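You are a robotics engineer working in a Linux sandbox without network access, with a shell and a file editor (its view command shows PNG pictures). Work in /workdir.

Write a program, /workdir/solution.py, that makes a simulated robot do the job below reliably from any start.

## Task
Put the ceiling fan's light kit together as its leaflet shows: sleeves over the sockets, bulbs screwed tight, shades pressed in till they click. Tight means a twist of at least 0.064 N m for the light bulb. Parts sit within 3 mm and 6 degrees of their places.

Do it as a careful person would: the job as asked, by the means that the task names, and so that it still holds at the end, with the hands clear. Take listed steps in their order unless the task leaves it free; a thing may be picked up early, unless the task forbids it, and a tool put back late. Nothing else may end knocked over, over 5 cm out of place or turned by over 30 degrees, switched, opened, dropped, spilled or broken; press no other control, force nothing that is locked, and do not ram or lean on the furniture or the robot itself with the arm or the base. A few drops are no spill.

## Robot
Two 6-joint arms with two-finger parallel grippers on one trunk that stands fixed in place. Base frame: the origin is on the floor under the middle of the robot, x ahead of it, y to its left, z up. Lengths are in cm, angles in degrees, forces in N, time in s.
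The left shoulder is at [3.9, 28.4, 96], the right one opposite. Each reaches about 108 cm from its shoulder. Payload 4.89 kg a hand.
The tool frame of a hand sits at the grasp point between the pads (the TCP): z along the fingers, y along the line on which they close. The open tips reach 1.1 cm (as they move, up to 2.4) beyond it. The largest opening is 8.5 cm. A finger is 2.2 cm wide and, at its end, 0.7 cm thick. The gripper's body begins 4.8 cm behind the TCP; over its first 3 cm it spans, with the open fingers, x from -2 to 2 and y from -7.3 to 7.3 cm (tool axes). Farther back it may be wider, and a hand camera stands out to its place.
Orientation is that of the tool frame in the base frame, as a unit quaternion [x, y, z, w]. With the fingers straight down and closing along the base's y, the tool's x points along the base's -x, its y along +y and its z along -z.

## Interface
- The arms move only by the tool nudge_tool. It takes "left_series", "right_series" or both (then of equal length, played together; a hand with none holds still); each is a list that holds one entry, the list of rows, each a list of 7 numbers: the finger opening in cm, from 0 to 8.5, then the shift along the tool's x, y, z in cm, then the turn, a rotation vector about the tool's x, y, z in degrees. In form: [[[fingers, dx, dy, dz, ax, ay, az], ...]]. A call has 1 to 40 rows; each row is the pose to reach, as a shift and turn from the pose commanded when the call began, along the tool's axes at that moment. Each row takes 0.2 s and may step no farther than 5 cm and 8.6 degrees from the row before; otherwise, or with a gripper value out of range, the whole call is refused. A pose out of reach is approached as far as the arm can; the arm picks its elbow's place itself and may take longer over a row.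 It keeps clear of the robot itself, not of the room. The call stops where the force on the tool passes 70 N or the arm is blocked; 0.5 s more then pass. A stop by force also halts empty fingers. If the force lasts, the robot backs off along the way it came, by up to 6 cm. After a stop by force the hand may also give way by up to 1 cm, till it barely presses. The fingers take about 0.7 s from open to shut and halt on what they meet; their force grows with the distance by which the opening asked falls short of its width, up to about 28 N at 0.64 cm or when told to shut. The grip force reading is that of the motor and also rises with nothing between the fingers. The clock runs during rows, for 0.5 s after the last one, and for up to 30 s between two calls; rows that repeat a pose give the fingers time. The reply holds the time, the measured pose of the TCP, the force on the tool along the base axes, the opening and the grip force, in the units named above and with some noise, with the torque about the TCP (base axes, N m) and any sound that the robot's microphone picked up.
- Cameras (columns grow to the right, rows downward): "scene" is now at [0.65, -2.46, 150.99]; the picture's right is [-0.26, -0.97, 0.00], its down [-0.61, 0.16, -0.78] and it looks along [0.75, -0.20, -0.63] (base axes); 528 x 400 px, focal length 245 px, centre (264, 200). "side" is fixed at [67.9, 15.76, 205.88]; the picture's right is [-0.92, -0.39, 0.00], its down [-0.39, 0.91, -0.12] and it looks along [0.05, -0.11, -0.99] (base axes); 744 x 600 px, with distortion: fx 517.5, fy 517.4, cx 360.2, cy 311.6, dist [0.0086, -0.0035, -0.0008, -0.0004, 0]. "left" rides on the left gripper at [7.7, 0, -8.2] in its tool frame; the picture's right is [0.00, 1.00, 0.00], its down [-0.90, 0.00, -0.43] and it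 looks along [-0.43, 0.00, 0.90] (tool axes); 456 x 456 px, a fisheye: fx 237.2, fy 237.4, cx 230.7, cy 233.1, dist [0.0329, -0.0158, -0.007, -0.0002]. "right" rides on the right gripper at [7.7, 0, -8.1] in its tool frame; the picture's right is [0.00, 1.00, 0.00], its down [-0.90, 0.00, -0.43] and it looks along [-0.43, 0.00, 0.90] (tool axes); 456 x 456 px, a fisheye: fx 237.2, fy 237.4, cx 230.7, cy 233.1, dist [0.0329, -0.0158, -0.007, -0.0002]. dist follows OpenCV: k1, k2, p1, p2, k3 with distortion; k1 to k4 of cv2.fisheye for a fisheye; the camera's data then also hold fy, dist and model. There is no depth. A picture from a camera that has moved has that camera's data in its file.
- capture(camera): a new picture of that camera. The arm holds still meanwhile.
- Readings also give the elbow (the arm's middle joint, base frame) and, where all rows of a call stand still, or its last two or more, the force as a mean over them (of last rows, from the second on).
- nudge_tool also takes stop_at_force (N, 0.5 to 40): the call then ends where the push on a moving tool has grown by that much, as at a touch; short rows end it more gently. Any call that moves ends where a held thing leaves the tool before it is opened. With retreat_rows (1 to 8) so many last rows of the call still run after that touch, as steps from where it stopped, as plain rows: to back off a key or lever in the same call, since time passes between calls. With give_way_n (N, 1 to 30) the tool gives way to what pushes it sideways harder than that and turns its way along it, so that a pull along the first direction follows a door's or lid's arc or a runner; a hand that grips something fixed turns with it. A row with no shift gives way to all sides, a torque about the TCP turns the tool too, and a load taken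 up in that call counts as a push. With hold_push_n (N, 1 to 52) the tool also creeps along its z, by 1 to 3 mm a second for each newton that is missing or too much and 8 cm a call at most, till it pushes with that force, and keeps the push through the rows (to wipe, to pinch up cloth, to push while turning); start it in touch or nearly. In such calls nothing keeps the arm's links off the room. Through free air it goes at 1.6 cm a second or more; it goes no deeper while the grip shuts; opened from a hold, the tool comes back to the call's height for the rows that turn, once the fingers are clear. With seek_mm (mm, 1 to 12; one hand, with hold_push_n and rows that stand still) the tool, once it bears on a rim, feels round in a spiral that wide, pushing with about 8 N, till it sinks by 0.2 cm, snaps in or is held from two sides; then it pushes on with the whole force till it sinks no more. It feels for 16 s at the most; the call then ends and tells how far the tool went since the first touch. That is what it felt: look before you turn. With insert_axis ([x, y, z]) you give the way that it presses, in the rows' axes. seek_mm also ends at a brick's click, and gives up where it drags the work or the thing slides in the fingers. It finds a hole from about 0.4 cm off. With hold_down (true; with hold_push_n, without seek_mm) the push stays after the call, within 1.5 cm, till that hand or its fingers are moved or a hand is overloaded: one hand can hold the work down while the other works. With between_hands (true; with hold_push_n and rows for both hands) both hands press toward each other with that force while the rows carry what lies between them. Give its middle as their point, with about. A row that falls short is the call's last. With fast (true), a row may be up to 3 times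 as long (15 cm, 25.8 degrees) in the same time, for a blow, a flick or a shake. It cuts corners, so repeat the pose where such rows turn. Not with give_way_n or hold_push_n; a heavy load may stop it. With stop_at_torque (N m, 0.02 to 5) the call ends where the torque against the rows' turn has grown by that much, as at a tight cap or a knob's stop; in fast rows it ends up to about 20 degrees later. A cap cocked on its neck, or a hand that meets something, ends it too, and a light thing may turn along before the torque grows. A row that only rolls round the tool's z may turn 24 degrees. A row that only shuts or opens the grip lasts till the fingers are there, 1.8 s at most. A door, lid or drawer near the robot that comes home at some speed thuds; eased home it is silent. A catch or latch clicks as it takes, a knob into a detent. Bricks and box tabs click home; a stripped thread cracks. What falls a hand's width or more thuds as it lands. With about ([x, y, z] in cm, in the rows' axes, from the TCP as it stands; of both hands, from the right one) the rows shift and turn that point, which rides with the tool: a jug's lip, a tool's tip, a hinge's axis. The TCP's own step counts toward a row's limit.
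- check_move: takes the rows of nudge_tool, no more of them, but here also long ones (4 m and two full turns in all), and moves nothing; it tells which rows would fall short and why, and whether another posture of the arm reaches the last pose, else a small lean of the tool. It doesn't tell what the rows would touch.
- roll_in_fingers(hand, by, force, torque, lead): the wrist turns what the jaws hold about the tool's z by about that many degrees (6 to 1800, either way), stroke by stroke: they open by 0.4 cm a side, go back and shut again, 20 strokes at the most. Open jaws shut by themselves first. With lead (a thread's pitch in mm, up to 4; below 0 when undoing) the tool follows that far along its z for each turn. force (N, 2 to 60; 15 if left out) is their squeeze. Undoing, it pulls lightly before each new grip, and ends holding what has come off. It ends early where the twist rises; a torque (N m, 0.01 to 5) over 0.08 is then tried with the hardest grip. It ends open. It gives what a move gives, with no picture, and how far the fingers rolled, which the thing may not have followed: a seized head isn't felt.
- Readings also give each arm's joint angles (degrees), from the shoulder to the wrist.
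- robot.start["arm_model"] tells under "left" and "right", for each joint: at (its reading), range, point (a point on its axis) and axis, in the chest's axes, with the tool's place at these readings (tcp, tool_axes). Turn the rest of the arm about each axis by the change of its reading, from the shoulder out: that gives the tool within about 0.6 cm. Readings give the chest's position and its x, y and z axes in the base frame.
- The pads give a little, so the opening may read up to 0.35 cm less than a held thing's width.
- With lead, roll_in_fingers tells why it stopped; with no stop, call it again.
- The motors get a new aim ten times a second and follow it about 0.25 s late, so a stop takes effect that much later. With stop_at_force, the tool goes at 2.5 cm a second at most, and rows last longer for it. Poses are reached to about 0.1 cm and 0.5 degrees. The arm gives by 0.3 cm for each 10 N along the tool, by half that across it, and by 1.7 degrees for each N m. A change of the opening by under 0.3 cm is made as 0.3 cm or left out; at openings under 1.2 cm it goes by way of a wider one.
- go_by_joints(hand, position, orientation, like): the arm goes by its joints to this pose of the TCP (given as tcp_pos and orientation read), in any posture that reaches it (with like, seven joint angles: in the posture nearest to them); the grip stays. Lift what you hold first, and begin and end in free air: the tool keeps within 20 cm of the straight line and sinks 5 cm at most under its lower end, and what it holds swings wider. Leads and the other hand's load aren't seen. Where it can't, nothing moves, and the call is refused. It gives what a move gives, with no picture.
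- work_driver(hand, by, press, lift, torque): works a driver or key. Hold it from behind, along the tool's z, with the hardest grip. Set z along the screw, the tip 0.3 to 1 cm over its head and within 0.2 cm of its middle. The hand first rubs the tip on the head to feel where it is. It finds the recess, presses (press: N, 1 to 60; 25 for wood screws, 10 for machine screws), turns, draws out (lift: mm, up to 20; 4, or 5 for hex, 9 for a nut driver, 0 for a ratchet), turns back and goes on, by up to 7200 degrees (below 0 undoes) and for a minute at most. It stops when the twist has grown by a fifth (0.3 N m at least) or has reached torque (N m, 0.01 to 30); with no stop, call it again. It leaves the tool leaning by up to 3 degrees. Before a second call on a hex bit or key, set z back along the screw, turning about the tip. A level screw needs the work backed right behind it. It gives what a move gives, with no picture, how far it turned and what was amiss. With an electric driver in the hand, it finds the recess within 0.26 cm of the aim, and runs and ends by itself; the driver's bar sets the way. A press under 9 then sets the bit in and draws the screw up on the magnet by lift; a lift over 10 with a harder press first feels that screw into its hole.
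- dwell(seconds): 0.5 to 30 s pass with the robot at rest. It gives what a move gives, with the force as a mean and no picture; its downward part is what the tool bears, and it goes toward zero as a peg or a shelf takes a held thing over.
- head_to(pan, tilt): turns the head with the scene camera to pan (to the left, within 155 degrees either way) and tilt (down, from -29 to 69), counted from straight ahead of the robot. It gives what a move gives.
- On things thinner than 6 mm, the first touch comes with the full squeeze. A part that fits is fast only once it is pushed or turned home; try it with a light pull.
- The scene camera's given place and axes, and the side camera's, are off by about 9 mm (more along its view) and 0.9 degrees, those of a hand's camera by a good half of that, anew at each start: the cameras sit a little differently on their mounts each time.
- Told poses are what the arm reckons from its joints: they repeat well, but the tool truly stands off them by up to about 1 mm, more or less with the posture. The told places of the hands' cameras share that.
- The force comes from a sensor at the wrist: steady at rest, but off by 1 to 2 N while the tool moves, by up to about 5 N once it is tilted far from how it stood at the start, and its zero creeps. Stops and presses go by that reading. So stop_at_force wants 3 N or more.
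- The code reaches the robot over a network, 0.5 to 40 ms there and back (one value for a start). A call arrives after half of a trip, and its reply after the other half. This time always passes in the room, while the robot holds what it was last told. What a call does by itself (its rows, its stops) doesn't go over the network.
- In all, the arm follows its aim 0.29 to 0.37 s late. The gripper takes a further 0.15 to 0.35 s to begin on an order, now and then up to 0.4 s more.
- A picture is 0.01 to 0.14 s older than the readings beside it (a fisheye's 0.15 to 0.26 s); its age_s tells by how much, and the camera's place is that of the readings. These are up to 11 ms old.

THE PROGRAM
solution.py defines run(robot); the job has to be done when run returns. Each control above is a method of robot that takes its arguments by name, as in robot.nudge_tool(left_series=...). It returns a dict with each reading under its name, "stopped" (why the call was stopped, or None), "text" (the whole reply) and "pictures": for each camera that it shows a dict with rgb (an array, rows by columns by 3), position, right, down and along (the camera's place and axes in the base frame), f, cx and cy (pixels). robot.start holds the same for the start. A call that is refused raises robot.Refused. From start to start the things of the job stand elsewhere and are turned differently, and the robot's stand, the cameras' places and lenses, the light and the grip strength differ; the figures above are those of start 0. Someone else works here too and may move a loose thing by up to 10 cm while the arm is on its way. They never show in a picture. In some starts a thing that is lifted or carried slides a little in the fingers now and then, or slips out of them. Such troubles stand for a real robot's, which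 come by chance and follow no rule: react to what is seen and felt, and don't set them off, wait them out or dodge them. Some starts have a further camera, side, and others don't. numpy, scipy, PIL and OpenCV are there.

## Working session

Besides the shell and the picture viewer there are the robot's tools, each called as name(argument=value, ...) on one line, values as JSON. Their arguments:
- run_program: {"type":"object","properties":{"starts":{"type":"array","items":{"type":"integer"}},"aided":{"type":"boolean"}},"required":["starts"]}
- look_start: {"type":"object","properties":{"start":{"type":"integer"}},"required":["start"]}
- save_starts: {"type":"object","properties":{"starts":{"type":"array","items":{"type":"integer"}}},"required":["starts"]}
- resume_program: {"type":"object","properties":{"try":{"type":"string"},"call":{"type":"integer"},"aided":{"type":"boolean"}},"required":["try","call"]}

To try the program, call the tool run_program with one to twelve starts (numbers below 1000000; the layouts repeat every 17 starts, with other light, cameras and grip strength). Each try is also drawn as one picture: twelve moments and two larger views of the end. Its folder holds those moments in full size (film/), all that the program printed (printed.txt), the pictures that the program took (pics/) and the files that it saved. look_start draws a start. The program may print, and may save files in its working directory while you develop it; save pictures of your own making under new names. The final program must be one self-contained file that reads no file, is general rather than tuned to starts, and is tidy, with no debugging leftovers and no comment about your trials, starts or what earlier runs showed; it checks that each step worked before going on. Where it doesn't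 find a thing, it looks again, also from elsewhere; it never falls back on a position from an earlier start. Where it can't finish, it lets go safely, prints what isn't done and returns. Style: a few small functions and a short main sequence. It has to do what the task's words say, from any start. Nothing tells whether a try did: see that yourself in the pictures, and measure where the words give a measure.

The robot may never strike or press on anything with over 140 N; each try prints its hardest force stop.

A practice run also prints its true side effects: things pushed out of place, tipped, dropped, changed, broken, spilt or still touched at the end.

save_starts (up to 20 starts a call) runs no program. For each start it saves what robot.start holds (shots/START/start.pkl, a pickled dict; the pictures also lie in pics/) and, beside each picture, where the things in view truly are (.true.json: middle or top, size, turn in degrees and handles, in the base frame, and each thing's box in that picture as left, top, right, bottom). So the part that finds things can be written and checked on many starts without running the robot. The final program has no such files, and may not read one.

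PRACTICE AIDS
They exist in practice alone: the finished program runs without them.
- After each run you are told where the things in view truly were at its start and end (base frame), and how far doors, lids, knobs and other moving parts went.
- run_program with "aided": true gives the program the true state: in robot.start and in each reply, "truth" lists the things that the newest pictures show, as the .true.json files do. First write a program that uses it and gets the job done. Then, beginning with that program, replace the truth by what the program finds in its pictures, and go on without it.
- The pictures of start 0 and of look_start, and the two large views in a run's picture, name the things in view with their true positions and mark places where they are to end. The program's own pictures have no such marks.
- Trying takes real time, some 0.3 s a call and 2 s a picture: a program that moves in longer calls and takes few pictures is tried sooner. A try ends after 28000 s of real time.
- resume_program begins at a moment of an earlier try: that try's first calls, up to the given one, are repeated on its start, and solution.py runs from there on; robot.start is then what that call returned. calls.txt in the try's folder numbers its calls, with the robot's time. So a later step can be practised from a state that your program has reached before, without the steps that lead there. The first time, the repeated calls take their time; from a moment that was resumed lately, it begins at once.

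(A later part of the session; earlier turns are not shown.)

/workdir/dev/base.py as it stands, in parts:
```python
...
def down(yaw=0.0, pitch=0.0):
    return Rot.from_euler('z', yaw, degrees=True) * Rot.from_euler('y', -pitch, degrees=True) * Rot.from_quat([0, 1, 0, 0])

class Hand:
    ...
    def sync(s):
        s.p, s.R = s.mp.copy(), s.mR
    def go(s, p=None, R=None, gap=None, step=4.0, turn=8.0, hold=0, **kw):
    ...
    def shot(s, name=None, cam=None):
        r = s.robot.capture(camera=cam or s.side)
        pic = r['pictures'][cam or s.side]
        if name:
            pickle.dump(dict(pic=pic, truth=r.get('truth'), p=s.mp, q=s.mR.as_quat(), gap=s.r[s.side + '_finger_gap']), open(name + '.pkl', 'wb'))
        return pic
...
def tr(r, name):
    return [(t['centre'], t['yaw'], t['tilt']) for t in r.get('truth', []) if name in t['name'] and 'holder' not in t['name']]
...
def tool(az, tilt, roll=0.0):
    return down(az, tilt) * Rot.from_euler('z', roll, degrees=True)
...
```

```bash
cd /workdir; for r in 008 012 013; do echo == $r; cut -c1-200 runs/${r}_start0/printed.txt | head -40; done
```

```text
== 008
pre t 227.0 p [ 77.16  -9.56 101.02] F [-0.7 -0.1  0.2] T [0.02, -0.09, 0.0] gap 8.52 0.1 J [14.7, 41.4, 0.0, 52.4, 93.4, 90.0, 14.6]  
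touch t 229.9 p [77.17 -9.55 99.72] F [-0.7 -0.2  0.9] T [0.02, -0.11, 0.0] gap 8.52 0.3 J [14.6, 41.5, 0.0, 54.1, 95.3, 90.0, 14.6] STOP stopped in row 12 (right hand): the force on the tool changed 
push t 231.4 p [77.16 -9.55 99.7 ] F [-0.5 -0.2  2.3] T [0.05, -0.08, 0.01] gap 8.52 0.6 J [14.6, 41.5, 0.0, 54.1, 95.3, 90.0, 14.6]  
[] [([77.1, -9.6, 94.3], 10.0, 0)] [([82.1, -17.5, 89.6], -98.0, 0)]
push t 232.9 p [77.16 -9.54 99.7 ] F [-0.9 -0.1  4.2] T [0.03, -0.11, 0.01] gap 8.52 0.9 J [14.6, 41.5, 0.0, 54.2, 95.4, 90.0, 14.6]  
[] [([77.1, -9.6, 94.3], 10.0, 0)] [([82.1, -17.5, 89.6], -98.0, 0)]
push t 234.4 p [77.17 -9.53 99.69] F [-0.9 -0.3  6.2] T [0.06, -0.09, 0.01] gap 8.55 0.6 J [14.6, 41.5, 0.0, 54.2, 95.5, 90.0, 14.6]  
[] [([77.1, -9.6, 94.3], 10.0, 0)] [([82.1, -17.5, 89.6], -98.0, 0)]
push t 235.9 p [77.18 -9.69 99.57] F [-1.2 -1.   8. ] T [-0.15, -0.2, 0.0] gap 8.64 1.6 J [14.6, 41.3, 0.0, 54.7, 96.0, 90.2, 14.6]  
[] [([77.1, -9.6, 94.3], 10.0, 0)] [([82.1, -17.5, 89.6], -98.0, 0)]
push t 237.4 p [77.15 -9.57 99.35] F [-1.   0.4  4.3] T [-0.05, -0.1, 0.02] gap 8.72 1.8 J [14.7, 41.4, 0.0, 54.9, 96.2, 90.1, 14.6]  
[] [([77.1, -9.6, 94.3], 10.0, 0)] [([82.1, -17.5, 89.6], -98.0, 0)]
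push t 238.8 p [77.16 -9.54 99.22] F [-0.6 -0.3  4.9] T [0.04, -0.07, 0.0] gap 8.72 1.7 J [14.6, 41.5, 0.0, 55.0, 96.4, 90.0, 14.6]  
[] [([77.2, -9.6, 94.3], 10.0, 0)] [([82.1, -17.5, 89.6], -98.0, 0)]
push t 240.3 p [77.17 -9.55 99.06] F [-1.1 -0.1  4.8] T [0.01, -0.16, 0.01] gap 8.76 1.0 J [14.7, 41.5, 0.0, 55.1, 96.6, 90.0, 14.6]  
[] [([77.2, -9.6, 94.3], 11.0, 0)] [([82.1, -17.5, 89.6], -98.0, 0)]
push t 241.8 p [77.17 -9.55 99.03] F [-0.7  0.1  5.9] T [-0.04, -0.09, 0.01] gap 8.76 1.5 J [14.7, 41.5, 0.0, 55.2, 96.6, 90.1, 14.6]  
[] [([77.2, -9.6, 94.3], 11.0, 0)] [([82.1, -17.5, 89.6], -98.0, 0)]
push t 243.3 p [77.2  -9.57 99.01] F [-1.  -0.1  8. ] T [0.0, -0.11, 0.01] gap 8.8 2.7 J [14.6, 41.5, 0.0, 55.3, 96.8, 90.0, 14.6]  
[] [([77.2, -9.6, 94.3], 11.0, 0)] [([82.1, -17.5, 89.6], -98.0, 0)]
push t 244.8 p [77.21 -9.57 99.  ] F [-0.9 -0.3  9.8] T [0.01, -0.09, 0.01] gap 8.8 3.5 J [14.6, 41.5, 0.0, 55.3, 96.8, 90.0, 14.6]  
[] [([77.2, -9.6, 94.3], 11.0, 0)] [([82.1, -17.5, 89.6], -98.0, 0)]
push t 246.3 p [77.22 -9.56 99.  ] F [-1.3 -1.  11.6] T [0.06, -0.09, 0.01] gap 8.8 2.6 J [14.6, 41.5, 0.0, 55.3, 96.8, 90.0, 14.6]  
[] [([77.2, -9.6, 94.3], 11.0, 0)] [([82.1, -17.5, 89.6], -98.0, 0)]
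push t 247.8 p [77.22 -9.56 99.  ] F [-1.8 -0.3 13.6] T [-0.05, -0.13, 0.0] gap 8.8 3.0 J [14.6, 41.5, 0.0, 55.3, 96.9, 90.0, 14.6]  
[] [([77.2, -9.6, 94.3], 11.0, 0)] [([82.1, -17.5, 89.6], -98.0, 0)]
push t 249.2 p [77.23 -9.56 99.  ] F [-1.9 -0.5 15.4] T [-0.03, -0.1, 0.0] gap 8.8 3.6 J [14.6, 41.5, 0.0, 55.3, 97.0, 90.0, 14.6]  
[] [([77.2, -9.6, 94.3], 11.0, 0)] [([82.1, -17.5, 89.6], -98.0, 0)]
push t 250.7 p [77.22 -9.56 98.99] F [-1.5 -0.8 18.5] T [-0.01, -0.04, 0.01] gap 8.8 3.6 J [14.6, 41.5, 0.0, 55.5, 97.1, 90.1, 14.6]  
[] [([77.2, -9.6, 94.3], 11.0, 0)] [([82.1, -17.5, 89.6], -98.0, 0)]
[([77.1, -9.6, 94.3], 11.0, 0), ([94.4, -37.1, 90.2], -7.0, 0), ([74.6, -53.0, 90.2], -26.0, 0)] [([82.1, -17.5, 89.6], -98.0, 0)]
== 012
in t 225.8 p [72.32 -9.56 98.55] F [-0.7 -1.1 -1. ] T [0.15, -0.12, 0.13] gap 3.0 0.1 J [18.8, 26.4, 0.0, 93.7, 149.4, 99.7, 106.4]  
grip t 227.7 p [72.41 -9.59 98.58] F [ 1.7 -0.7 -1.3] T [0.12, -0.48, 0.07] gap 0.64 27.0 J [18.8, 26.4, 0.0, 93.9, 150.3, 99.9, 106.4]  
[72.42 -9.57 98.56] [-0.8 -1.1  3.3] [0.15, -0.49, 0.07] 0.64 [] [([77.1, -9.6, 94.3], 11.0, 0)] [([77.1, -9.6, 96.0], 4.0, 0)]
[72.46 -9.56 98.54] [-1.6 -1.7  8.4] [0.14, -0.57, 0.06] 0.64 [] [([77.2, -9.6, 94.3], 11.0, 0)] [([77.1, -9.6, 96.0], 4.0, 0)]
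[72.46 -9.54 98.53] [-4.2 -1.8 14.1] [0.07, -0.56, 0.02] 0.64 [] [([77.2, -9.6, 94.3], 11.0, 0)] [([77.1, -9.6, 96.0], 4.0, 0)]
[72.45 -9.54 98.52] [-5.  -2.2 16. ] [0.09, -0.6, 0.06] 0.64 [] [([77.2, -9.6, 94.3], 11.0, 0)] [([77.1, -9.6, 96.0], 4.0, 0)]
[72.42 -9.53 98.48] [-5.7 -1.8 17.7] [0.0, -0.62, 0.02] 0.64 [] [([77.2, -9.6, 94.3], 11.0, 1)] [([77.1, -9.6, 96.0], 4.0, 0)]
[72.43 -9.55 98.47] [-7.7 -1.8 19.7] [0.0, -0.58, 0.03] 0.64 [] [([77.2, -9.6, 94.3], 11.0, 1)] [([77.2, -9.6, 96.0], 4.0, 0)]
[72.57 -9.53 98.34] [-4.6 -1.3 21.1] [0.07, -0.57, 0.0] 0.6 [] [([77.2, -9.6, 94.2], 11.0, 0)] [([77.2, -9.6, 96.0], 4.0, 0)]
[72.57 -9.52 98.34] [-5.7 -2.6 23.4] [0.03, -0.6, -0.01] 0.6 [] [([77.2, -9.6, 94.2], 11.0, 0)] [([77.2, -9.6, 96.0], 4.0, 0)]
[72.57 -9.52 98.34] [-5.7 -2.9 25.2] [0.06, -0.6, 0.02] 0.6 [] [([77.2, -9.6, 94.2], 11.0, 0)] [([77.2, -9.6, 96.0], 4.0, 0)]
[72.66 -9.47 98.09] [-4.  -0.7 25.4] [0.09, -0.35, 0.04] 0.56 [] [([77.2, -9.5, 94.2], 12.0, 0)] [([77.2, -9.6, 96.0], 4.0, 0)]
[72.65 -9.47 98.09] [-4.1  0.  26.9] [0.02, -0.4, 0.01] 0.56 [] [([77.2, -9.5, 94.2], 12.0, 0)] [([77.2, -9.6, 96.0], 4.0, 0)]
[72.64 -9.47 98.08] [-4.5 -0.3 28.8] [0.04, -0.44, 0.05] 0.56 [] [([77.2, -9.5, 94.2], 13.0, 0)] [([77.2, -9.6, 96.0], 4.0, 0)]
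[72.66 -9.47 98.09] [-6.  -0.1 32.4] [0.02, -0.32, 0.04] 0.56 [] [([77.2, -9.5, 94.2], 13.0, 0)] [([77.2, -9.6, 96.0], 4.0, 0)]
[72.67 -9.47 98.09] [-3.6 -0.4 25.1] [0.1, -0.41, 0.08] 0.56 [] [([77.2, -9.5, 94.2], 13.0, 0)] [([77.2, -9.6, 96.0], 4.0, 0)]
[72.66 -9.48 98.09] [-1.2 -0.4 18.2] [0.15, -0.51, 0.1] 0.56 [] [([77.2, -9.5, 94.2], 13.0, 0)] [([77.2, -9.6, 96.0], 4.0, 0)]
[72.61 -9.48 98.08] [ 0.8  0.  11. ] [0.18, -0.55, 0.09] 0.56 [] [([77.2, -9.5, 94.2], 13.0, 1)] [([77.2, -9.6, 96.0], 4.0, 0)]
[72.57 -9.51 98.12] [ 1.1 -0.8  4.8] [0.2, -0.45, 0.11] 0.56 [] [([77.0, -9.5, 94.2], 13.0, 0)] [([77.2, -9.6, 96.0], 4.0, 0)]
[72.53 -9.56 98.12] [ 2.  -1.1  2.5] [0.24, -0.53, 0.12] 0.56 [] [([77.0, -9.6, 94.2], 13.0, 0)] [([77.2, -9.6, 96.0], 4.0, 0)]
[72.54 -9.55 98.12] [ 2.4 -1.3 -0.6] [0.18, -0.48, 0.07] 0.56 [] [([77.0, -9.6, 94.2], 13.0, 0)] [([77.2, -9.6, 96.0], 4.0, 0)]
[72.5  -9.57 98.13] [ 2.5 -1.8 -1.7] [0.16, -0.46, 0.12] 0.56 [] [([77.0, -9.6, 94.2], 13.0, 0)] [([77.1, -9.6, 96.0], 4.0, 0)]
[72.5  -9.57 98.18] [ 2.4 -1.3 -1.7] [0.13, -0.36, 0.09] 0.56 [] [([76.9, -9.6, 94.2], 13.0, 1)] [([77.0, -9.6, 96.0], 4.0, 0)]
[72.49 -9.59 98.39] [ 2.5 -0.7 -1.9] [0.05, -0.38, 0.03] 0.56 [] [([76.9, -9.6, 94.4], 13.0, 1)] [([76.9, -9.7, 96.0], 5.0, 0)]
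[72.34 -9.55 98.63] [ 0.2 -0.9 -2.4] [0.14, -0.17, 0.09] 0.56 [] [([76.7, -9.6, 94.6], 13.0, 1)] [([76.8, -9.7, 96.0], 5.0, 0)]
[72.33 -9.57 98.75] [ 0.2 -1.  -3.6] [0.13, -0.21, 0.07] 0.56 [] [([76.7, -9.6, 94.8], 13.0, 1)] [([76.8, -9.7, 96.0], 5.0, 0)]
[72.3  -9.54 98.9 ] [ 1.1 -1.6 -3.7] [0.11, -0.31, 0.08] 0.56 [] [([76.7, -9.6, 94.9], 13.0, 1)] [([76.8, -9.7, 96.0], 5.0, 0)]
[72.27 -9.55 99.02] [ 2.1 -1.5 -3.3] [0.06, -0.22, 0.03] 0.56 [] [([76.7, -9.6, 95.1], 13.0, 1)] [([76.8, -9.7, 96.0], 5.0, 0)]
[72.28 -9.55 99.12] [-0.5 -0.3 -2.1] [0.07, -0.19, 0.04] 2.48 [] [([76.7, -9.7, 94.3], 13.0, 0)] [([76.8, -9.7, 96.0], 5.0, 0)]
[ 69.67  -9.6  103.4 ] [-0.4 -0.4 -2.6] [0.07, -0.2, 0.03] 2.48 [] [([76.7, -9.7, 94.3], 13.0, 0)] [([76.8, -9.7, 96.0], 5.0, 0)]
[([76.7, -9.7, 94.3], 13.0, 0), ([94.4, -37.1, 90.2], -7.0, 0), ([74.6, -53.0, 90.2], -26.0, 0)] [([82.0, -17.5, 89.6], -97.0, 0)]
== 013
in t 225.8 p [72.32 -9.56 98.55] F [-0.7 -1.1 -1. ] T [0.15, -0.12, 0.13] gap 3.0 0.1 J [18.8, 26.4, 0.0, 93.7, 149.4, 99.7, 106.4]  
grip t 227.7 p [72.41 -9.59 98.58] F [ 1.7 -0.7 -1.3] T [0.12, -0.48, 0.07] gap 0.64 27.0 J [18.8, 26.4, 0.0, 93.9, 150.3, 99.9, 106.4]  
[72.42 -9.57 98.55] [-1.2 -1.1  5.1] [0.14, -0.49, 0.08] 0.64 [] [([77.1, -9.6, 94.3], 11.0, 0)] [([77.1, -9.6, 96.0], 4.0, 0)]
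[72.47 -9.57 98.53] [-3.1 -1.7 11.8] [0.12, -0.57, 0.06] 0.64 [] [([77.2, -9.6, 94.3], 11.0, 0)] [([77.1, -9.6, 96.0], 4.0, 0)]
[72.5  -9.58 98.52] [-7.1 -1.8 17.7] [0.05, -0.59, 0.03] 0.64 [] [([77.2, -9.6, 94.3], 11.0, 0)] [([77.1, -9.6, 96.0], 4.0, 0)]
[72.46 -9.55 98.47] [-9.  -2.2 20.5] [0.06, -0.63, 0.06] 0.64 [] [([77.2, -9.6, 94.3], 11.0, 0)] [([77.2, -9.6, 96.0], 4.0, 0)]
[72.62 -9.53 98.33] [-5.6 -1.2 22.4] [-0.01, -0.56, -0.01] 0.6 [] [([77.3, -9.5, 94.2], 11.0, 0)] [([77.2, -9.6, 96.0], 4.0, 0)]
[72.65 -9.52 98.31] [-7.  -2.2 24.4] [0.0, -0.57, 0.02] 0.6 [] [([77.3, -9.5, 94.2], 11.0, 0)] [([77.2, -9.6, 96.0], 4.0, 0)]
[72.69 -9.48 98.24] [-7.3 -1.8 26.7] [0.04, -0.59, -0.03] 0.6 [] [([77.3, -9.5, 94.2], 11.0, 0)] [([77.2, -9.6, 96.0], 4.0, 0)]
[72.72 -9.48 98.18] [-7.   0.3 28.9] [0.02, -0.52, -0.11] 0.56 [] [([77.3, -9.5, 94.2], 11.0, 0)] [([77.2, -9.6, 96.0], 4.0, 0)]
[72.72 -9.48 98.18] [-7.3 -0.2 31.4] [0.05, -0.5, -0.08] 0.56 [] [([77.3, -9.5, 94.2], 11.0, 0)] [([77.2, -9.6, 96.0], 4.0, 0)]
[72.78 -9.45 97.85] [-6.2 -0.6 31. ] [0.18, -0.24, -0.06] 0.52 [] [([77.2, -9.5, 94.2], 13.0, 1)] [([77.2, -9.6, 96.0], 4.0, 0)]
[72.77 -9.45 97.85] [-6.9 -0.1 33.6] [0.1, -0.27, -0.08] 0.52 [] [([77.2, -9.5, 94.2], 13.0, 1)] [([77.2, -9.6, 96.0], 4.0, 0)]
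[72.77 -9.46 97.84] [-9.9 -0.3 37.5] [0.1, -0.25, -0.07] 0.52 [] [([77.2, -9.5, 94.2], 13.0, 1)] [([77.2, -9.6, 96.0], 4.0, 0)]
[72.78 -9.44 97.84] [-10.8  -2.5  40.9] [0.06, -0.19, -0.07] 0.52 [] [([77.2, -9.5, 94.2], 13.0, 1)] [([77.2, -9.6, 96.0], 4.0, 0)]
[72.82 -9.44 97.82] [-13.2  -2.3  44.1] [-0.01, -0.09, -0.14] 0.52 [] [([77.2, -9.5, 94.2], 13.0, 1)] [([77.2, -9.6, 96.0], 4.0, 0)]
[72.84 -9.4  97.79] [-14.   -2.6  45.5] [0.02, -0.06, -0.13] 0.52 [] [([77.2, -9.5, 94.2], 13.0, 1)] [([77.2, -9.6, 96.0], 4.0, 0)]
[72.81 -9.46 97.55] [-16.7  -3.   46.1] [0.13, 0.0, -0.15] 0.56 [] [([77.1, -9.5, 94.3], 14.0, 2)] [([77.2, -9.6, 96.0], 4.0, 0)]
[72.81 -9.46 97.54] [-17.2  -2.6  48.4] [0.06, 0.01, -0.18] 0.56 [] [([77.2, -9.5, 94.3], 14.0, 2)] [([77.2, -9.6, 96.0], 4.0, 0)]
[72.8  -9.44 97.53] [-17.5  -2.4  51.7] [0.0, -0.01, -0.19] 0.56 [] [([77.1, -9.5, 94.3], 14.0, 2)] [([77.2, -9.6, 96.0], 4.0, 0)]
[72.98 -9.44 96.91] [-14.7  -2.3  45.4] [0.12, 0.03, 0.0] 0.68 [] [([77.1, -9.5, 94.3], 15.0, 3)] [([77.2, -9.5, 96.0], 4.0, 0)]
[73.01 -9.41 96.9 ] [-16.3  -2.3  49.1] [0.06, 0.05, -0.04] 0.72 [] [([77.1, -9.5, 94.3], 14.0, 3)] [([77.2, -9.5, 96.0], 3.0, 1)]
[73.01 -9.45 96.91] [-13.   -1.7  41.7] [0.21, -0.02, -0.05] 0.72 [] [([77.1, -9.5, 94.3], 14.0, 3)] [([77.2, -9.5, 96.0], 3.0, 0)]
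[72.97 -9.48 96.91] [-10.2  -1.9  34.1] [0.35, -0.14, -0.05] 0.68 [] [([77.1, -9.5, 94.3], 14.0, 3)] [([77.3, -9.6, 96.0], 3.0, 0)]
[72.87 -9.49 96.87] [-8.8 -2.4 26.9] [0.37, -0.05, 0.02] 0.68 [] [([77.0, -9.5, 94.4], 14.0, 5)] [([77.3, -9.6, 96.0], 3.0, 0)]
[72.81 -9.5  96.88] [-7.6 -0.6 21.8] [0.32, -0.05, 0.01] 0.64 [] [([76.9, -9.5, 94.4], 15.0, 5)] [([77.3, -9.6, 96.0], 3.0, 0)]
[72.81 -9.52 96.88] [-5.5 -0.3 14.9] [0.3, -0.1, 0.07] 0.64 [] [([76.9, -9.5, 94.4], 15.0, 6)] [([77.3, -9.6, 96.0], 3.0, 0)]
[72.79 -9.54 96.89] [-2.7 -0.6  8. ] [0.29, -0.1, 0.11] 0.64 [] [([76.9, -9.6, 94.4], 15.0, 6)] [([77.3, -9.6, 96.0], 3.0, 0)]
[72.73 -9.54 97.01] [-0.6 -1.1  2.5] [0.06, -0.2, 0.09] 0.64 [] [([76.9, -9.6, 94.6], 15.0, 6)] [([77.3, -9.6, 96.0], 3.0, 0)]
[72.68 -9.54 97.11] [-0.2 -1.1  1.8] [0.11, -0.1, 0.1] 0.64 [] [([76.8, -9.6, 94.7], 15.0, 6)] [([77.3, -9.6, 96.0], 3.0, 0)]
[72.65 -9.53 97.12] [-0.1 -0.9  0.9] [0.09, -0.07, 0.09] 0.64 [] [([76.8, -9.6, 94.7], 15.0, 5)] [([77.3, -9.6, 96.0], 3.0, 0)]
[72.67 -9.62 97.18] [ 1.   0.3 -1.6] [0.17, -0.09, 0.12] 0.64 [] [([76.8, -9.6, 94.7], 15.0, 6)] [([77.3, -9.6, 96.0], 3.0, 0)]
[72.65 -9.57 97.31] [ 1.  -0.3 -2.4] [0.16, -0.23, 0.13] 0.64 [] [([76.7, -9.6, 94.9], 15.0, 6)] [([77.3, -9.6, 96.0], 3.0, 0)]
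[72.57 -9.54 97.43] [ 1.5 -0.9 -2.2] [0.13, -0.24, 0.08] 0.64 [] [([76.7, -9.6, 95.0], 15.0, 6)] [([77.3, -9.6, 96.0], 3.0, 0)]
[72.56 -9.56 97.54] [ 0.  -0.3 -2. ] [0.09, -0.14, 0.06] 0.64 [] [([76.7, -9.6, 95.1], 15.0, 5)] [([77.2, -9.6, 96.0], 3.0, 0)]
[72.55 -9.52 97.71] [ 0.9 -0.7 -2.4] [0.11, -0.27, 0.07] 0.64 [] [([76.7, -9.6, 95.2], 15.0, 6)] [([77.2, -9.6, 96.0], 3.0, 0)]
[72.47 -9.59 97.8 ] [ 1.8 -0.3 -1.7] [0.23, -0.27, 0.15] 0.64 [] [([76.6, -9.6, 95.4], 15.0, 6)] [([77.2, -9.6, 96.0], 4.0, 0)]
[72.39 -9.56 97.97] [-0.9 -1.3 -1.9] [0.19, -0.15, 0.11] 0.64 [] [([76.5, -9.6, 95.5], 15.0, 5)] [([77.2, -9.6, 96.0], 4.0, 0)]
[72.41 -9.57 98.16] [-0.6 -1.1 -2.2] [0.17, -0.14, 0.08] 0.64 [] [([76.5, -9.6, 95.7], 15.0, 5)] [([77.2, -9.6, 96.0], 4.0, 0)]
[72.31 -9.54 98.32] [-0.7 -0.8 -1.6] [0.12, -0.09, 0.07] 0.64 [] [([76.4, -9.6, 95.8], 15.0, 5)] [([77.2, -9.6, 96.0], 4.0, 0)]
```

```bash
cd /workdir; cat >> dev/base.py <<'EOF'
def heard(r): return [l[7:] for l in r['text'].split('\n') if l.startswith('heard')]
def brief(H, r, c=(77.15, -9.6)):
    s = [t for t in tr(r, 'shade') if np.hypot(t[0][0] - c[0], t[0][1] - c[1]) < 4]
    print(H.mp, H.F, r[H.side + '_wrist_torque'], r[H.side + '_finger_gap'], heard(r), (r['stopped'] or '')[:50], s[:1])
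def pull(R, c, az=0, lim=30):
    Q = tool(az, 33, 90); z = Q.apply([0, 0, 1]); g = Rot.from_euler('z', az, degrees=True).apply([-4.8, 0, 8.5]); c = np.array([c[0], c[1], 89.85])
    R.go(c + g - 6 * z + [0, 0, 2], Q, gap=3); R.go(c + g - 4 * z); R.go(c + g, step=1, stop_at_force=4)
    r = R.go(gap=0, hold=2); print('pinch'); brief(R, r, c)
    for k in range(12):
        r = R.go(R.p + [0, 0, 0.15], hold=2, stop_at_force=35); brief(R, r, c)
        if R.F[2] < -lim or R.mp[2] > 99.1 or 'pop' in heard(r): break
EOF
cat > dev/t8.py <<'EOF'
def run(robot):
    R = Hand(robot, 'right')
    R.go(R.p + [0, 0, 3]); s = np.array([77.15, -9.6, 0])
    R.go(s + [0, 0, 106], down(0), gap=8.5, hold=2)
    R.go(s + [0, 0, 101])
    r = R.go(s + [0, 0, 98], step=0.15, stop_at_force=4); r = robot.capture(camera='right')
    for k in range(16):
        r = R.go(R.p - [0, 0, 0.3], hold=2, stop_at_force=35); brief(R, r)
        if heard(r) or R.F[2] > 45: break
    R.shot('pushed')
    r = R.go(s + [0, 0, 106]); brief(R, r); R.sync()
    pull(R, s)
EOF
cat dev/base.py dev/t8.py > solution.py
```

```text
(no output)
```

resume_program(try="runs/007_start0", call=82, aided=true)

```text
start 0: the program ran to its end; ended at 257 s after 25 calls; force stops 0; side effects: fan shade0 is still touched; picture: runs/014_start0/film.png
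truly, at the start (base frame, cm): fan light fitter middle [81.9, -18.0, 89.6], turned -102.0 degrees; socket sleeve middle [71.0, 16.3, 87.5], turned -15.0 degrees; socket sleeve middle [69.5, 10.3, 87.5], turned -11.0 degrees; socket sleeve middle [100.6, 15.0, 87.5], turned -28.0 degrees; light bulb middle [71.6, 3.9, 90.5], turned -9.0 degrees; bell shade middle [74.9, -38.2, 90.2], turned 5.0 degrees; light bulb middle [78.0, 2.9, 90.5], turned -9.0 degrees; bell shade middle [94.4, -37.1, 90.2], turned -7.0 degrees; light bulb middle [84.4, 1.8, 90.5], turned -9.0 degrees; bell shade middle [74.6, -53.0, 90.2], turned -26.0 degrees; light kit leaflet middle [84.9, 38.7, 99.1], turned -90.0 degrees
truly, at the end (base frame, cm): fan light fitter middle [82.0, -17.3, 89.6], turned -98.0 degrees; socket sleeve middle [71.0, 16.3, 87.5], turned -15.0 degrees; socket sleeve middle [77.0, -9.4, 91.5], turned 84.0 degrees; socket sleeve middle [100.6, 15.0, 87.5], turned -28.0 degrees; light bulb middle [77.0, -9.4, 96.0], turned 4.0 degrees; bell shade middle [77.0, -9.5, 95.2], turned 11.0 degrees; light bulb middle [78.0, 2.9, 90.5], turned -9.0 degrees; bell shade middle [94.4, -37.1, 90.2], turned -7.0 degrees; light bulb middle [84.4, 1.8, 90.5], turned -9.0 degrees; bell shade middle [74.6, -53.0, 90.2], turned -26.0 degrees; bulb holder middle [78.0, 2.9, 86.9], turned -99.0 degrees; hall chest first centre drawer middle [79.9, -3.0, 72.1], slid to 0.0 (shut 0.0, open 30.0)
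truly, parts that move: hall chest first centre drawer slides from 0 (shut) to 300 (open) mm: 0 at the start, 0 to 0 on the way, 0 at the end; hall chest first right drawer slides from 0 (shut) to 300 (open) mm: 0 at the start, 0 to 0 on the way, 0 at the end
[77.18 -9.55 99.69] [-0.5 -0.2  5.3] [0.04, -0.05, 0.01] 8.52 []  [([77.1, -9.6, 94.3], 10.0, 0)]
[77.2  -9.61 99.57] [-0.9 -1.3  8.7] [-0.21, -0.12, 0.0] 8.68 []  [([77.2, -9.6, 94.3], 10.0, 0)]
[77.14 -9.54 99.05] [-0.7  0.1  5.2] [-0.01, -0.1, 0.02] 8.76 []  [([77.1, -9.6, 94.3], 10.0, 0)]
[77.16 -9.51 99.  ] [-0.9 -0.4  9.6] [-0.03, -0.06, 0.01] 8.8 []  [([77.2, -9.6, 94.3], 11.0, 0)]
[77.18 -9.53 98.99] [-1.1 -0.4 15.1] [-0.02, -0.05, 0.01] 8.8 []  [([77.2, -9.6, 94.3], 11.0, 0)]
[77.2  -9.53 98.98] [-1.6 -1.1 20.3] [-0.01, 0.01, 0.01] 8.8 []  [([77.2, -9.6, 94.3], 11.0, 0)]
[77.14 -9.59 98.89] [-3.5 -1.9 24.3] [-0.01, 0.02, 0.01] 8.8 ['snap']  [([77.1, -9.6, 94.2], 11.0, 0)]
[ 77.06  -9.63 105.4 ] [-0.4  0.  -0.3] [0.01, -0.07, -0.02] 8.52 [] stopped in row 3 (right hand): the held thing left [([77.1, -9.6, 94.2], 11.0, 0)]
pinch
[72.38 -9.63 98.36] [ 1.8 -1.3 -0.2] [0.15, -0.34, 0.13] 0.6 []  [([77.1, -9.6, 94.2], 11.0, 0)]
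[72.38 -9.63 98.36] [ 3.  -1.7 -2.9] [0.17, -0.36, 0.16] 0.6 []  [([77.1, -9.6, 94.2], 11.0, 0)]
[72.36 -9.64 98.37] [ 2.7 -1.5 -6.5] [0.17, -0.38, 0.17] 0.6 []  [([77.0, -9.6, 94.2], 11.0, 0)]
[72.46 -9.66 98.51] [  0.6  -2.2 -10.7] [0.28, -0.24, 0.17] 0.6 []  [([77.1, -9.6, 94.3], 11.0, 0)]
[72.52 -9.64 98.62] [  1.7  -2.6 -11.3] [0.36, -0.05, 0.18] 0.6 []  [([77.1, -9.6, 94.4], 11.0, 1)]
[72.47 -9.6  98.8 ] [ -0.2  -1.2 -11.4] [0.43, -0.08, 0.13] 0.6 []  [([77.0, -9.5, 94.6], 11.0, 1)]
[72.46 -9.6  98.89] [  0.8  -1.6 -11.9] [0.42, 0.05, 0.09] 0.6 []  [([77.0, -9.5, 94.7], 11.0, 2)]
[72.38 -9.56 99.37] [-1.  -0.9 -3.3] [0.12, -0.17, 0.08] 0.6 ['pop']  [([77.0, -9.5, 95.2], 11.0, 1)]
```

```bash
cd /workdir; cat > dev/t9.py <<'EOF'
TILT, DX = 30, 0.0
def run(robot):
    R = Hand(robot, 'right')
    R.go(R.p + [0, 0, 3]); s = np.array([77.15 + DX, -9.6, 98.65])
    Q = down(0, TILT); tip = Q.apply([1.1, 0, 1.1]); print(tip)
    R.go(s - tip + [0, 0, 6], Q, gap=8.5, hold=2)
    R.go(s - tip + [0, 0, 1.2])
    r = R.go(s - tip - [0, 0, 2], step=0.15, stop_at_force=4); r = robot.capture(camera='right'); R.shot('touch')
    for k in range(16):
        r = R.go(R.p - [0, 0, 0.3], hold=2, stop_at_force=35); brief(R, r)
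        if heard(r) or R.F[2] > 45: break
    R.shot('pushed')
    r = R.go(R.p + [0, 0, 6]); brief(R, r); R.sync()
    pull(R, [77.15, -9.6], lim=6)
EOF
cat dev/base.py dev/t9.py > solution.py
```

```text
(no output)
```

resume_program(try="runs/007_start0", call=82, aided=true)

```text
start 0: the program ran to its end; ended at 250 s after 20 calls; force stops 0; side effects: fan shade0 is still touched; picture: runs/015_start0/film.png
truly, at the start (base frame, cm): fan light fitter middle [81.9, -18.0, 89.6], turned -102.0 degrees; socket sleeve middle [71.0, 16.3, 87.5], turned -15.0 degrees; socket sleeve middle [69.5, 10.3, 87.5], turned -11.0 degrees; socket sleeve middle [100.6, 15.0, 87.5], turned -28.0 degrees; light bulb middle [71.6, 3.9, 90.5], turned -9.0 degrees; bell shade middle [74.9, -38.2, 90.2], turned 5.0 degrees; light bulb middle [78.0, 2.9, 90.5], turned -9.0 degrees; bell shade middle [94.4, -37.1, 90.2], turned -7.0 degrees; light bulb middle [84.4, 1.8, 90.5], turned -9.0 degrees; bell shade middle [74.6, -53.0, 90.2], turned -26.0 degrees; light kit leaflet middle [84.9, 38.7, 99.1], turned -90.0 degrees
truly, at the end (base frame, cm): fan light fitter middle [82.1, -17.5, 89.6], turned -98.0 degrees; socket sleeve middle [71.0, 16.3, 87.5], turned -15.0 degrees; socket sleeve middle [77.1, -9.6, 91.6], turned 82.0 degrees; socket sleeve middle [100.6, 15.0, 87.5], turned -28.0 degrees; light bulb middle [77.1, -9.6, 96.1], turned 4.0 degrees; bell shade middle [77.1, -9.6, 94.3], turned 11.0 degrees; light bulb middle [78.0, 2.9, 90.5], turned -9.0 degrees; bell shade middle [94.4, -37.1, 90.2], turned -7.0 degrees; light bulb middle [84.4, 1.8, 90.5], turned -9.0 degrees; bell shade middle [74.6, -53.0, 90.2], turned -26.0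 degrees; bulb holder middle [78.0, 2.9, 86.9], turned -99.0 degrees; hall chest first centre drawer middle [79.9, -3.0, 72.1], slid to 0.0 (shut 0.0, open 30.0); hall chest first right drawer middle [79.9, -45.0, 72.1], slid to 0.0 (shut 0.0, open 30.0)
truly, parts that move: hall chest first centre drawer slides from 0 (shut) to 300 (open) mm: 0 at the start, 0 to 0 on the way, 0 at the end; hall chest first right drawer slides from 0 (shut) to 300 (open) mm: 0 at the start, 0 to 0 on the way, 0 at the end
[-0.40262794  0.         -1.50262794]
[ 77.55  -9.57 100.08] [-0.7 -1.   3.7] [0.15, -0.18, 0.1] 8.52 []  [([77.1, -9.6, 94.3], 10.0, 0)]
[ 77.54  -9.55 100.  ] [-0.7 -1.   8.6] [0.14, -0.14, 0.09] 8.55 []  [([77.1, -9.6, 94.3], 10.0, 0)]
[77.53 -9.55 99.96] [-0.3 -1.4 12.4] [0.17, -0.14, 0.11] 8.55 []  [([77.1, -9.6, 94.3], 10.0, 0)]
[77.53 -9.55 99.94] [ 0.1 -1.5 17.9] [0.17, -0.09, 0.11] 8.55 []  [([77.1, -9.6, 94.3], 10.0, 0)]
[77.52 -9.59 99.16] [-0.1 -1.6  9.5] [0.21, -0.14, 0.12] 8.8 ['snap']  [([77.1, -9.6, 94.2], 10.0, 0)]
[ 77.56  -9.59 104.56] [-0.4 -0.9 -2. ] [0.12, -0.16, 0.06] 8.52 [] stopped in row 2 (right hand): the held thing left [([77.1, -9.6, 94.2], 10.0, 0)]
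pinch
[72.37 -9.62 98.4 ] [ 1.5 -0.9  0. ] [0.11, -0.46, 0.05] 0.6 []  [([77.1, -9.6, 94.2], 11.0, 0)]
[72.37 -9.62 98.4 ] [ 2.9 -1.4 -3.1] [0.16, -0.5, 0.07] 0.6 []  [([77.1, -9.6, 94.2], 11.0, 0)]
[72.36 -9.62 98.4 ] [ 3.  -1.1 -4.6] [0.13, -0.46, 0.07] 0.6 []  [([77.1, -9.6, 94.2], 11.0, 0)]
[72.43 -9.65 98.49] [  0.7  -2.8 -10.4] [0.3, -0.36, 0.13] 0.6 []  [([77.1, -9.6, 94.3], 11.0, 0)]
```

```bash
cd /workdir; cat > dev/t10.py <<'EOF'
TILT, ANG = 25, 22
def run(robot):
    R = Hand(robot, 'right')
    R.go(R.p + [0, 0, 3]); s = np.array([77.15 - 5.0, -9.6, 98.65])
    Q = down(0, TILT); tip = Q.apply([0, 0, 2.35]); d = np.array([np.sin(np.radians(ANG)), 0, -np.cos(np.radians(ANG))])
    R.go(s - tip - 6 * d, Q, gap=0, hold=2)
    R.go(s - tip - 1.2 * d)
    r = R.go(s - tip + 2 * d, step=0.15, stop_at_force=4); r = robot.capture(camera='right'); R.shot('touch')
    for k in range(16):
        r = R.go(R.p + 0.3 * d, hold=2, stop_at_force=35); brief(R, r)
        if heard(r) or R.F[2] > 40: break
    R.shot('pushed')
    r = R.go(R.p - 6 * d); brief(R, r); R.sync()
    pull(R, [77.15, -9.6], lim=6)
EOF
cat dev/base.py dev/t10.py > solution.py
```

```text
(no output)
```

resume_program(try="runs/007_start0", call=82, aided=true)

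```text
start 0: the program ran to its end; ended at 257 s after 26 calls; force stops 0; side effects: fan shade0 is still touched; picture: runs/016_start0/film.png
truly, at the start (base frame, cm): fan light fitter middle [81.9, -18.0, 89.6], turned -102.0 degrees; socket sleeve middle [71.0, 16.3, 87.5], turned -15.0 degrees; socket sleeve middle [69.5, 10.3, 87.5], turned -11.0 degrees; socket sleeve middle [100.6, 15.0, 87.5], turned -28.0 degrees; light bulb middle [71.6, 3.9, 90.5], turned -9.0 degrees; bell shade middle [74.9, -38.2, 90.2], turned 5.0 degrees; light bulb middle [78.0, 2.9, 90.5], turned -9.0 degrees; bell shade middle [94.4, -37.1, 90.2], turned -7.0 degrees; light bulb middle [84.4, 1.8, 90.5], turned -9.0 degrees; bell shade middle [74.6, -53.0, 90.2], turned -26.0 degrees; light kit leaflet middle [84.9, 38.7, 99.1], turned -90.0 degrees
truly, at the end (base frame, cm): fan light fitter middle [82.1, -17.5, 89.6], turned -99.0 degrees; socket sleeve middle [71.0, 16.3, 87.5], turned -15.0 degrees; socket sleeve middle [77.1, -9.6, 91.5], turned 82.0 degrees; socket sleeve middle [100.6, 15.0, 87.5], turned -28.0 degrees; light bulb middle [77.2, -9.6, 96.0], turned 4.0 degrees; bell shade middle [77.0, -9.6, 95.0], turned 11.0 degrees; light bulb middle [78.0, 2.9, 90.5], turned -9.0 degrees; bell shade middle [94.4, -37.1, 90.2], turned -7.0 degrees; light bulb middle [84.4, 1.8, 90.5], turned -9.0 degrees; bell shade middle [74.6, -53.0, 90.2], turned -26.0 degrees; bulb holder middle [78.0, 2.9, 86.9], turned -99.0 degrees; hall chest first centre drawer middle [79.9, -3.0, 72.1], slid to 0.0 (shut 0.0, open 30.0)
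truly, parts that move: hall chest first centre drawer slides from 0 (shut) to 300 (open) mm: 0 at the start, 0 to 0 on the way, 0 at the end; hall chest first right drawer slides from 0 (shut) to 300 (open) mm: 0 at the start, 0 to 0 on the way, 0 at the end
[ 71.23  -9.6  100.72] [-2.9 -0.7  2.9] [0.13, -0.23, 0.08] 0.0 []  [([77.2, -9.6, 94.3], 10.0, 0)]
[ 71.28  -9.52 100.69] [-6.3 -1.6  7.7] [0.11, -0.12, 0.04] 0.0 []  [([77.2, -9.6, 94.3], 10.0, 0)]
[ 71.3   -9.53 100.67] [-9.4 -1.4 13. ] [0.16, -0.13, 0.08] 0.0 []  [([77.2, -9.6, 94.3], 10.0, 0)]
[ 71.38  -9.47 100.66] [-12.3  -1.2  18.3] [0.15, -0.16, 0.07] 0.0 []  [([77.3, -9.6, 94.3], 10.0, 1)]
[ 71.43  -9.44 100.55] [-11.6  -1.1  21.1] [0.18, -0.11, 0.1] 0.0 []  [([77.4, -9.6, 94.2], 9.0, 0)]
[ 71.45  -9.43 100.55] [-16.7  -1.5  26.5] [0.13, -0.07, 0.05] 0.0 []  [([77.4, -9.6, 94.2], 9.0, 0)]
[ 71.47  -9.41 100.54] [-20.   -1.4  31.5] [0.16, -0.09, 0.04] 0.0 []  [([77.4, -9.5, 94.2], 9.0, 0)]
[ 71.53  -9.38 100.53] [-22.1  -0.5  34.6] [0.13, -0.11, 0.01] 0.0 []  [([77.5, -9.5, 94.2], 8.0, 0)]
[ 71.55  -9.35 100.52] [-23.7  -1.1  40.3] [0.1, -0.13, -0.01] 0.0 []  [([77.5, -9.5, 94.2], 8.0, 0)]
[ 70.    -9.6  103.71] [-0.6 -0.9 -1.6] [0.14, -0.15, 0.05] 0.0 []  [([77.4, -9.5, 94.3], 11.0, 0)]
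pinch
[72.45 -9.6  98.46] [ 2.7 -0.7 -1.5] [0.15, -0.49, 0.11] 0.6 []  [([77.2, -9.6, 94.4], 12.0, 1)]
[72.49 -9.59 98.5 ] [ 2.6 -0.8 -3.2] [0.12, -0.43, 0.09] 0.6 []  [([77.2, -9.6, 94.4], 12.0, 1)]
[72.47 -9.61 98.64] [ 2.2 -0.8 -3.9] [0.09, -0.37, 0.07] 0.6 []  [([77.1, -9.6, 94.5], 12.0, 0)]
[72.4  -9.57 98.78] [ 0.1 -1.2 -3.4] [0.13, -0.25, 0.08] 0.6 []  [([77.1, -9.6, 94.6], 12.0, 0)]
[72.39 -9.59 98.98] [ 0.3 -1.2 -3.7] [0.13, -0.19, 0.08] 0.6 []  [([77.1, -9.6, 94.8], 12.0, 0)]
[72.38 -9.57 99.11] [ 0.9 -1.9 -3.8] [0.11, -0.33, 0.07] 0.6 []  [([77.0, -9.6, 95.0], 11.0, 0)]
```

```bash
cd /workdir; tail -32 runs/016_start0/calls.txt | cut -c1-150
```

```text
77 215.1 s nudge_tool
78 216.6 s nudge_tool
79 216.6 s capture
80 217.5 s nudge_tool
81 220.4 s nudge_tool
82 221.5 s nudge_tool
83 222.4 s nudge_tool
84 225.9 s nudge_tool
85 227.0 s nudge_tool
86 230.0 s nudge_tool
87 230.0 s capture
88 230.0 s capture
89 231.3 s nudge_tool
90 232.6 s nudge_tool
91 233.9 s nudge_tool
92 235.2 s nudge_tool
93 236.5 s nudge_tool
94 237.8 s nudge_tool
95 239.0 s nudge_tool
96 240.3 s nudge_tool
97 241.6 s nudge_tool
98 241.6 s capture
99 242.7 s nudge_tool
100 245.9 s nudge_tool
101 246.8 s nudge_tool
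102 249.1 s nudge_tool
103 250.9 s nudge_tool
104 252.2 s nudge_tool
105 253.5 s nudge_tool
106 254.8 s nudge_tool
107 256.1 s nudge_tool
108 257.4 s nudge_tool
```

```bash
cd /workdir; cat > dev/t11.py <<'EOF'
TILT = 30
def run(robot):
    R = Hand(robot, 'right'); r = robot.capture(camera='right'); print(tr(r, 'shade'), tr(r, 'bulb'), tr(r, 'fitter'))
    R.go(R.p + [0, 0, 3]); s = np.array([77.3, -9.52, 98.65])
    Q = down(0, TILT); tip = Q.apply([1.1, 0, 1.1]); print(tip)
    R.go(s - tip + [0, 0, 6], Q, gap=8.5, hold=2)
    R.go(s - tip + [0, 0, 1.2])
    r = R.go(s - tip - [0, 0, 2], step=0.15, stop_at_force=4); r = robot.capture(camera='right'); R.shot('touch')
    for k in range(16):
        r = R.go(R.p - [0, 0, 0.3], hold=2, stop_at_force=35); brief(R, r); print('    ', tr(r, 'bulb')[:1])
        if R.F[2] > 45: break
    R.shot('pushed')
    r = R.go(R.p + [0, 0, 6]); brief(R, r); R.sync()
    pull(R, [77.3, -9.55], lim=6)
EOF
cat dev/base.py dev/t11.py > solution.py
```

```text
(no output)
```

resume_program(try="runs/016_start0", call=99, aided=true)

```text
start 0: the program ran to its end; ended at 278 s after 28 calls; force stops 0; side effects: fan shade0 is still touched; picture: runs/017_start0/film.png
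truly, at the start (base frame, cm): fan light fitter middle [81.9, -18.0, 89.6], turned -102.0 degrees; socket sleeve middle [71.0, 16.3, 87.5], turned -15.0 degrees; socket sleeve middle [69.5, 10.3, 87.5], turned -11.0 degrees; socket sleeve middle [100.6, 15.0, 87.5], turned -28.0 degrees; light bulb middle [71.6, 3.9, 90.5], turned -9.0 degrees; bell shade middle [74.9, -38.2, 90.2], turned 5.0 degrees; light bulb middle [78.0, 2.9, 90.5], turned -9.0 degrees; bell shade middle [94.4, -37.1, 90.2], turned -7.0 degrees; light bulb middle [84.4, 1.8, 90.5], turned -9.0 degrees; bell shade middle [74.6, -53.0, 90.2], turned -26.0 degrees; light kit leaflet middle [84.9, 38.7, 99.1], turned -90.0 degrees
truly, at the end (base frame, cm): fan light fitter middle [82.2, -17.5, 89.6], turned -99.0 degrees; socket sleeve middle [71.0, 16.3, 87.5], turned -15.0 degrees; socket sleeve middle [77.2, -9.5, 91.6], turned 81.0 degrees; socket sleeve middle [100.6, 15.0, 87.5], turned -28.0 degrees; light bulb middle [77.3, -9.6, 96.1], turned 3.0 degrees; bell shade middle [77.3, -9.5, 94.3], turned 11.0 degrees; light bulb middle [78.0, 2.9, 90.5], turned -9.0 degrees; bell shade middle [94.4, -37.1, 90.2], turned -7.0 degrees; light bulb middle [84.4, 1.8, 90.5], turned -9.0 degrees; bell shade middle [74.6, -53.0, 90.2], turned -26.0 degrees; bulb holder middle [78.0, 2.9, 86.9], turned -99.0 degrees; hall chest first centre drawer middle [79.9, -3.0, 72.1], slid to 0.0 (shut 0.0, open 30.0); hall chest first right drawer middle [79.9, -45.0, 72.1], slid to 0.0 (shut 0.0, open 30.0)
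truly, parts that move: hall chest first centre drawer slides from 0 (shut) to 300 (open) mm: 0 at the start, 0 to 0 on the way, 0 at the end; hall chest first right drawer slides from 0 (shut) to 300 (open) mm: 0 at the start, 0 to 0 on the way, 0 at the end
[([77.4, -9.5, 94.3], 11.0, 0), ([94.4, -37.1, 90.2], -7.0, 0), ([74.6, -53.0, 90.2], -26.0, 0)] [([77.4, -9.5, 96.0], 3.0, 0), ([78.0, 2.9, 90.5], -9.0, 0), ([84.4, 1.8, 90.5], -9.0, 0)] [([82.2, -17.6, 89.6], -100.0, 0)]
[-0.40262794  0.         -1.50262794]
[ 77.68  -9.5  100.07] [-0.9 -1.   3.7] [0.19, -0.13, 0.08] 8.52 []  [([77.4, -9.5, 94.3], 11.0, 0)]
     [([77.4, -9.5, 96.0], 3.0, 0)]
[ 77.69  -9.51 100.01] [-1.  -1.   8.8] [0.17, -0.11, 0.08] 8.55 []  [([77.4, -9.5, 94.3], 11.0, 0)]
     [([77.4, -9.5, 96.0], 3.0, 0)]
[77.67 -9.5  99.96] [-0.5 -1.  12.4] [0.17, -0.07, 0.08] 8.55 []  [([77.4, -9.5, 94.3], 11.0, 0)]
     [([77.4, -9.5, 96.0], 3.0, 0)]
[77.64 -9.47 99.94] [-0.6 -1.3 17.5] [0.16, -0.07, 0.09] 8.55 []  [([77.4, -9.5, 94.3], 11.0, 0)]
     [([77.4, -9.5, 96.0], 3.0, 0)]
[77.76 -9.49 99.17] [1.2 0.3 9.5] [0.17, -0.11, 0.08] 8.8 ['snap']  [([77.4, -9.5, 94.2], 11.0, 0)]
     [([77.4, -9.5, 96.0], 3.0, 0)]
[77.76 -9.48 99.17] [-0.5 -1.2 14.7] [0.17, -0.14, 0.1] 8.8 []  [([77.4, -9.5, 94.2], 11.0, 0)]
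     [([77.4, -9.5, 96.0], 3.0, 0)]
[77.76 -9.48 99.17] [-0.8 -1.6 20.4] [0.19, -0.1, 0.12] 8.8 []  [([77.4, -9.5, 94.2], 11.0, 0)]
     [([77.4, -9.5, 96.0], 3.0, 0)]
[77.75 -9.48 99.17] [-0.2 -1.7 25.2] [0.15, -0.07, 0.11] 8.8 []  [([77.4, -9.5, 94.2], 11.0, 0)]
     [([77.4, -9.5, 96.0], 3.0, 0)]
[77.75 -9.48 99.17] [-0.3 -2.1 30.1] [0.15, -0.06, 0.14] 8.8 []  [([77.4, -9.5, 94.2], 11.0, 0)]
     [([77.4, -9.5, 96.0], 3.0, 0)]
[77.75 -9.48 99.17] [-0.1 -2.2 35.6] [0.13, 0.02, 0.14] 8.8 []  [([77.4, -9.5, 94.2], 11.0, 0)]
     [([77.4, -9.5, 96.0], 3.0, 0)]
[77.75 -9.48 99.17] [-0.6 -2.5 40.2] [0.09, -0.02, 0.14] 8.8 []  [([77.4, -9.5, 94.2], 11.0, 0)]
     [([77.4, -9.5, 96.0], 3.0, 0)]
[77.75 -9.47 99.17] [-0.6 -2.8 45.4] [0.07, 0.08, 0.15] 8.8 []  [([77.4, -9.5, 94.2], 11.0, 0)]
     [([77.4, -9.5, 96.0], 3.0, 0)]
[ 77.64  -9.5  102.5 ] [-0.7 -1.1 -2.1] [0.17, -0.2, 0.09] 8.52 []  [([77.4, -9.5, 94.2], 11.0, 0)]
pinch
[72.64 -9.52 98.36] [ 1.9 -0.3  0.5] [0.04, -0.23, 0.08] 0.6 []  [([77.3, -9.5, 94.2], 11.0, 0)]
[72.64 -9.52 98.36] [ 3.  -1.2 -3. ] [0.13, -0.3, 0.14] 0.6 []  [([77.3, -9.5, 94.2], 11.0, 0)]
[72.63 -9.52 98.36] [ 2.7 -1.4 -4.6] [0.16, -0.32, 0.17] 0.6 []  [([77.3, -9.5, 94.2], 11.0, 0)]
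[72.63 -9.58 98.46] [ 0.7 -1.7 -9.9] [0.18, -0.18, 0.13] 0.6 []  [([77.3, -9.5, 94.3], 11.0, 0)]
```

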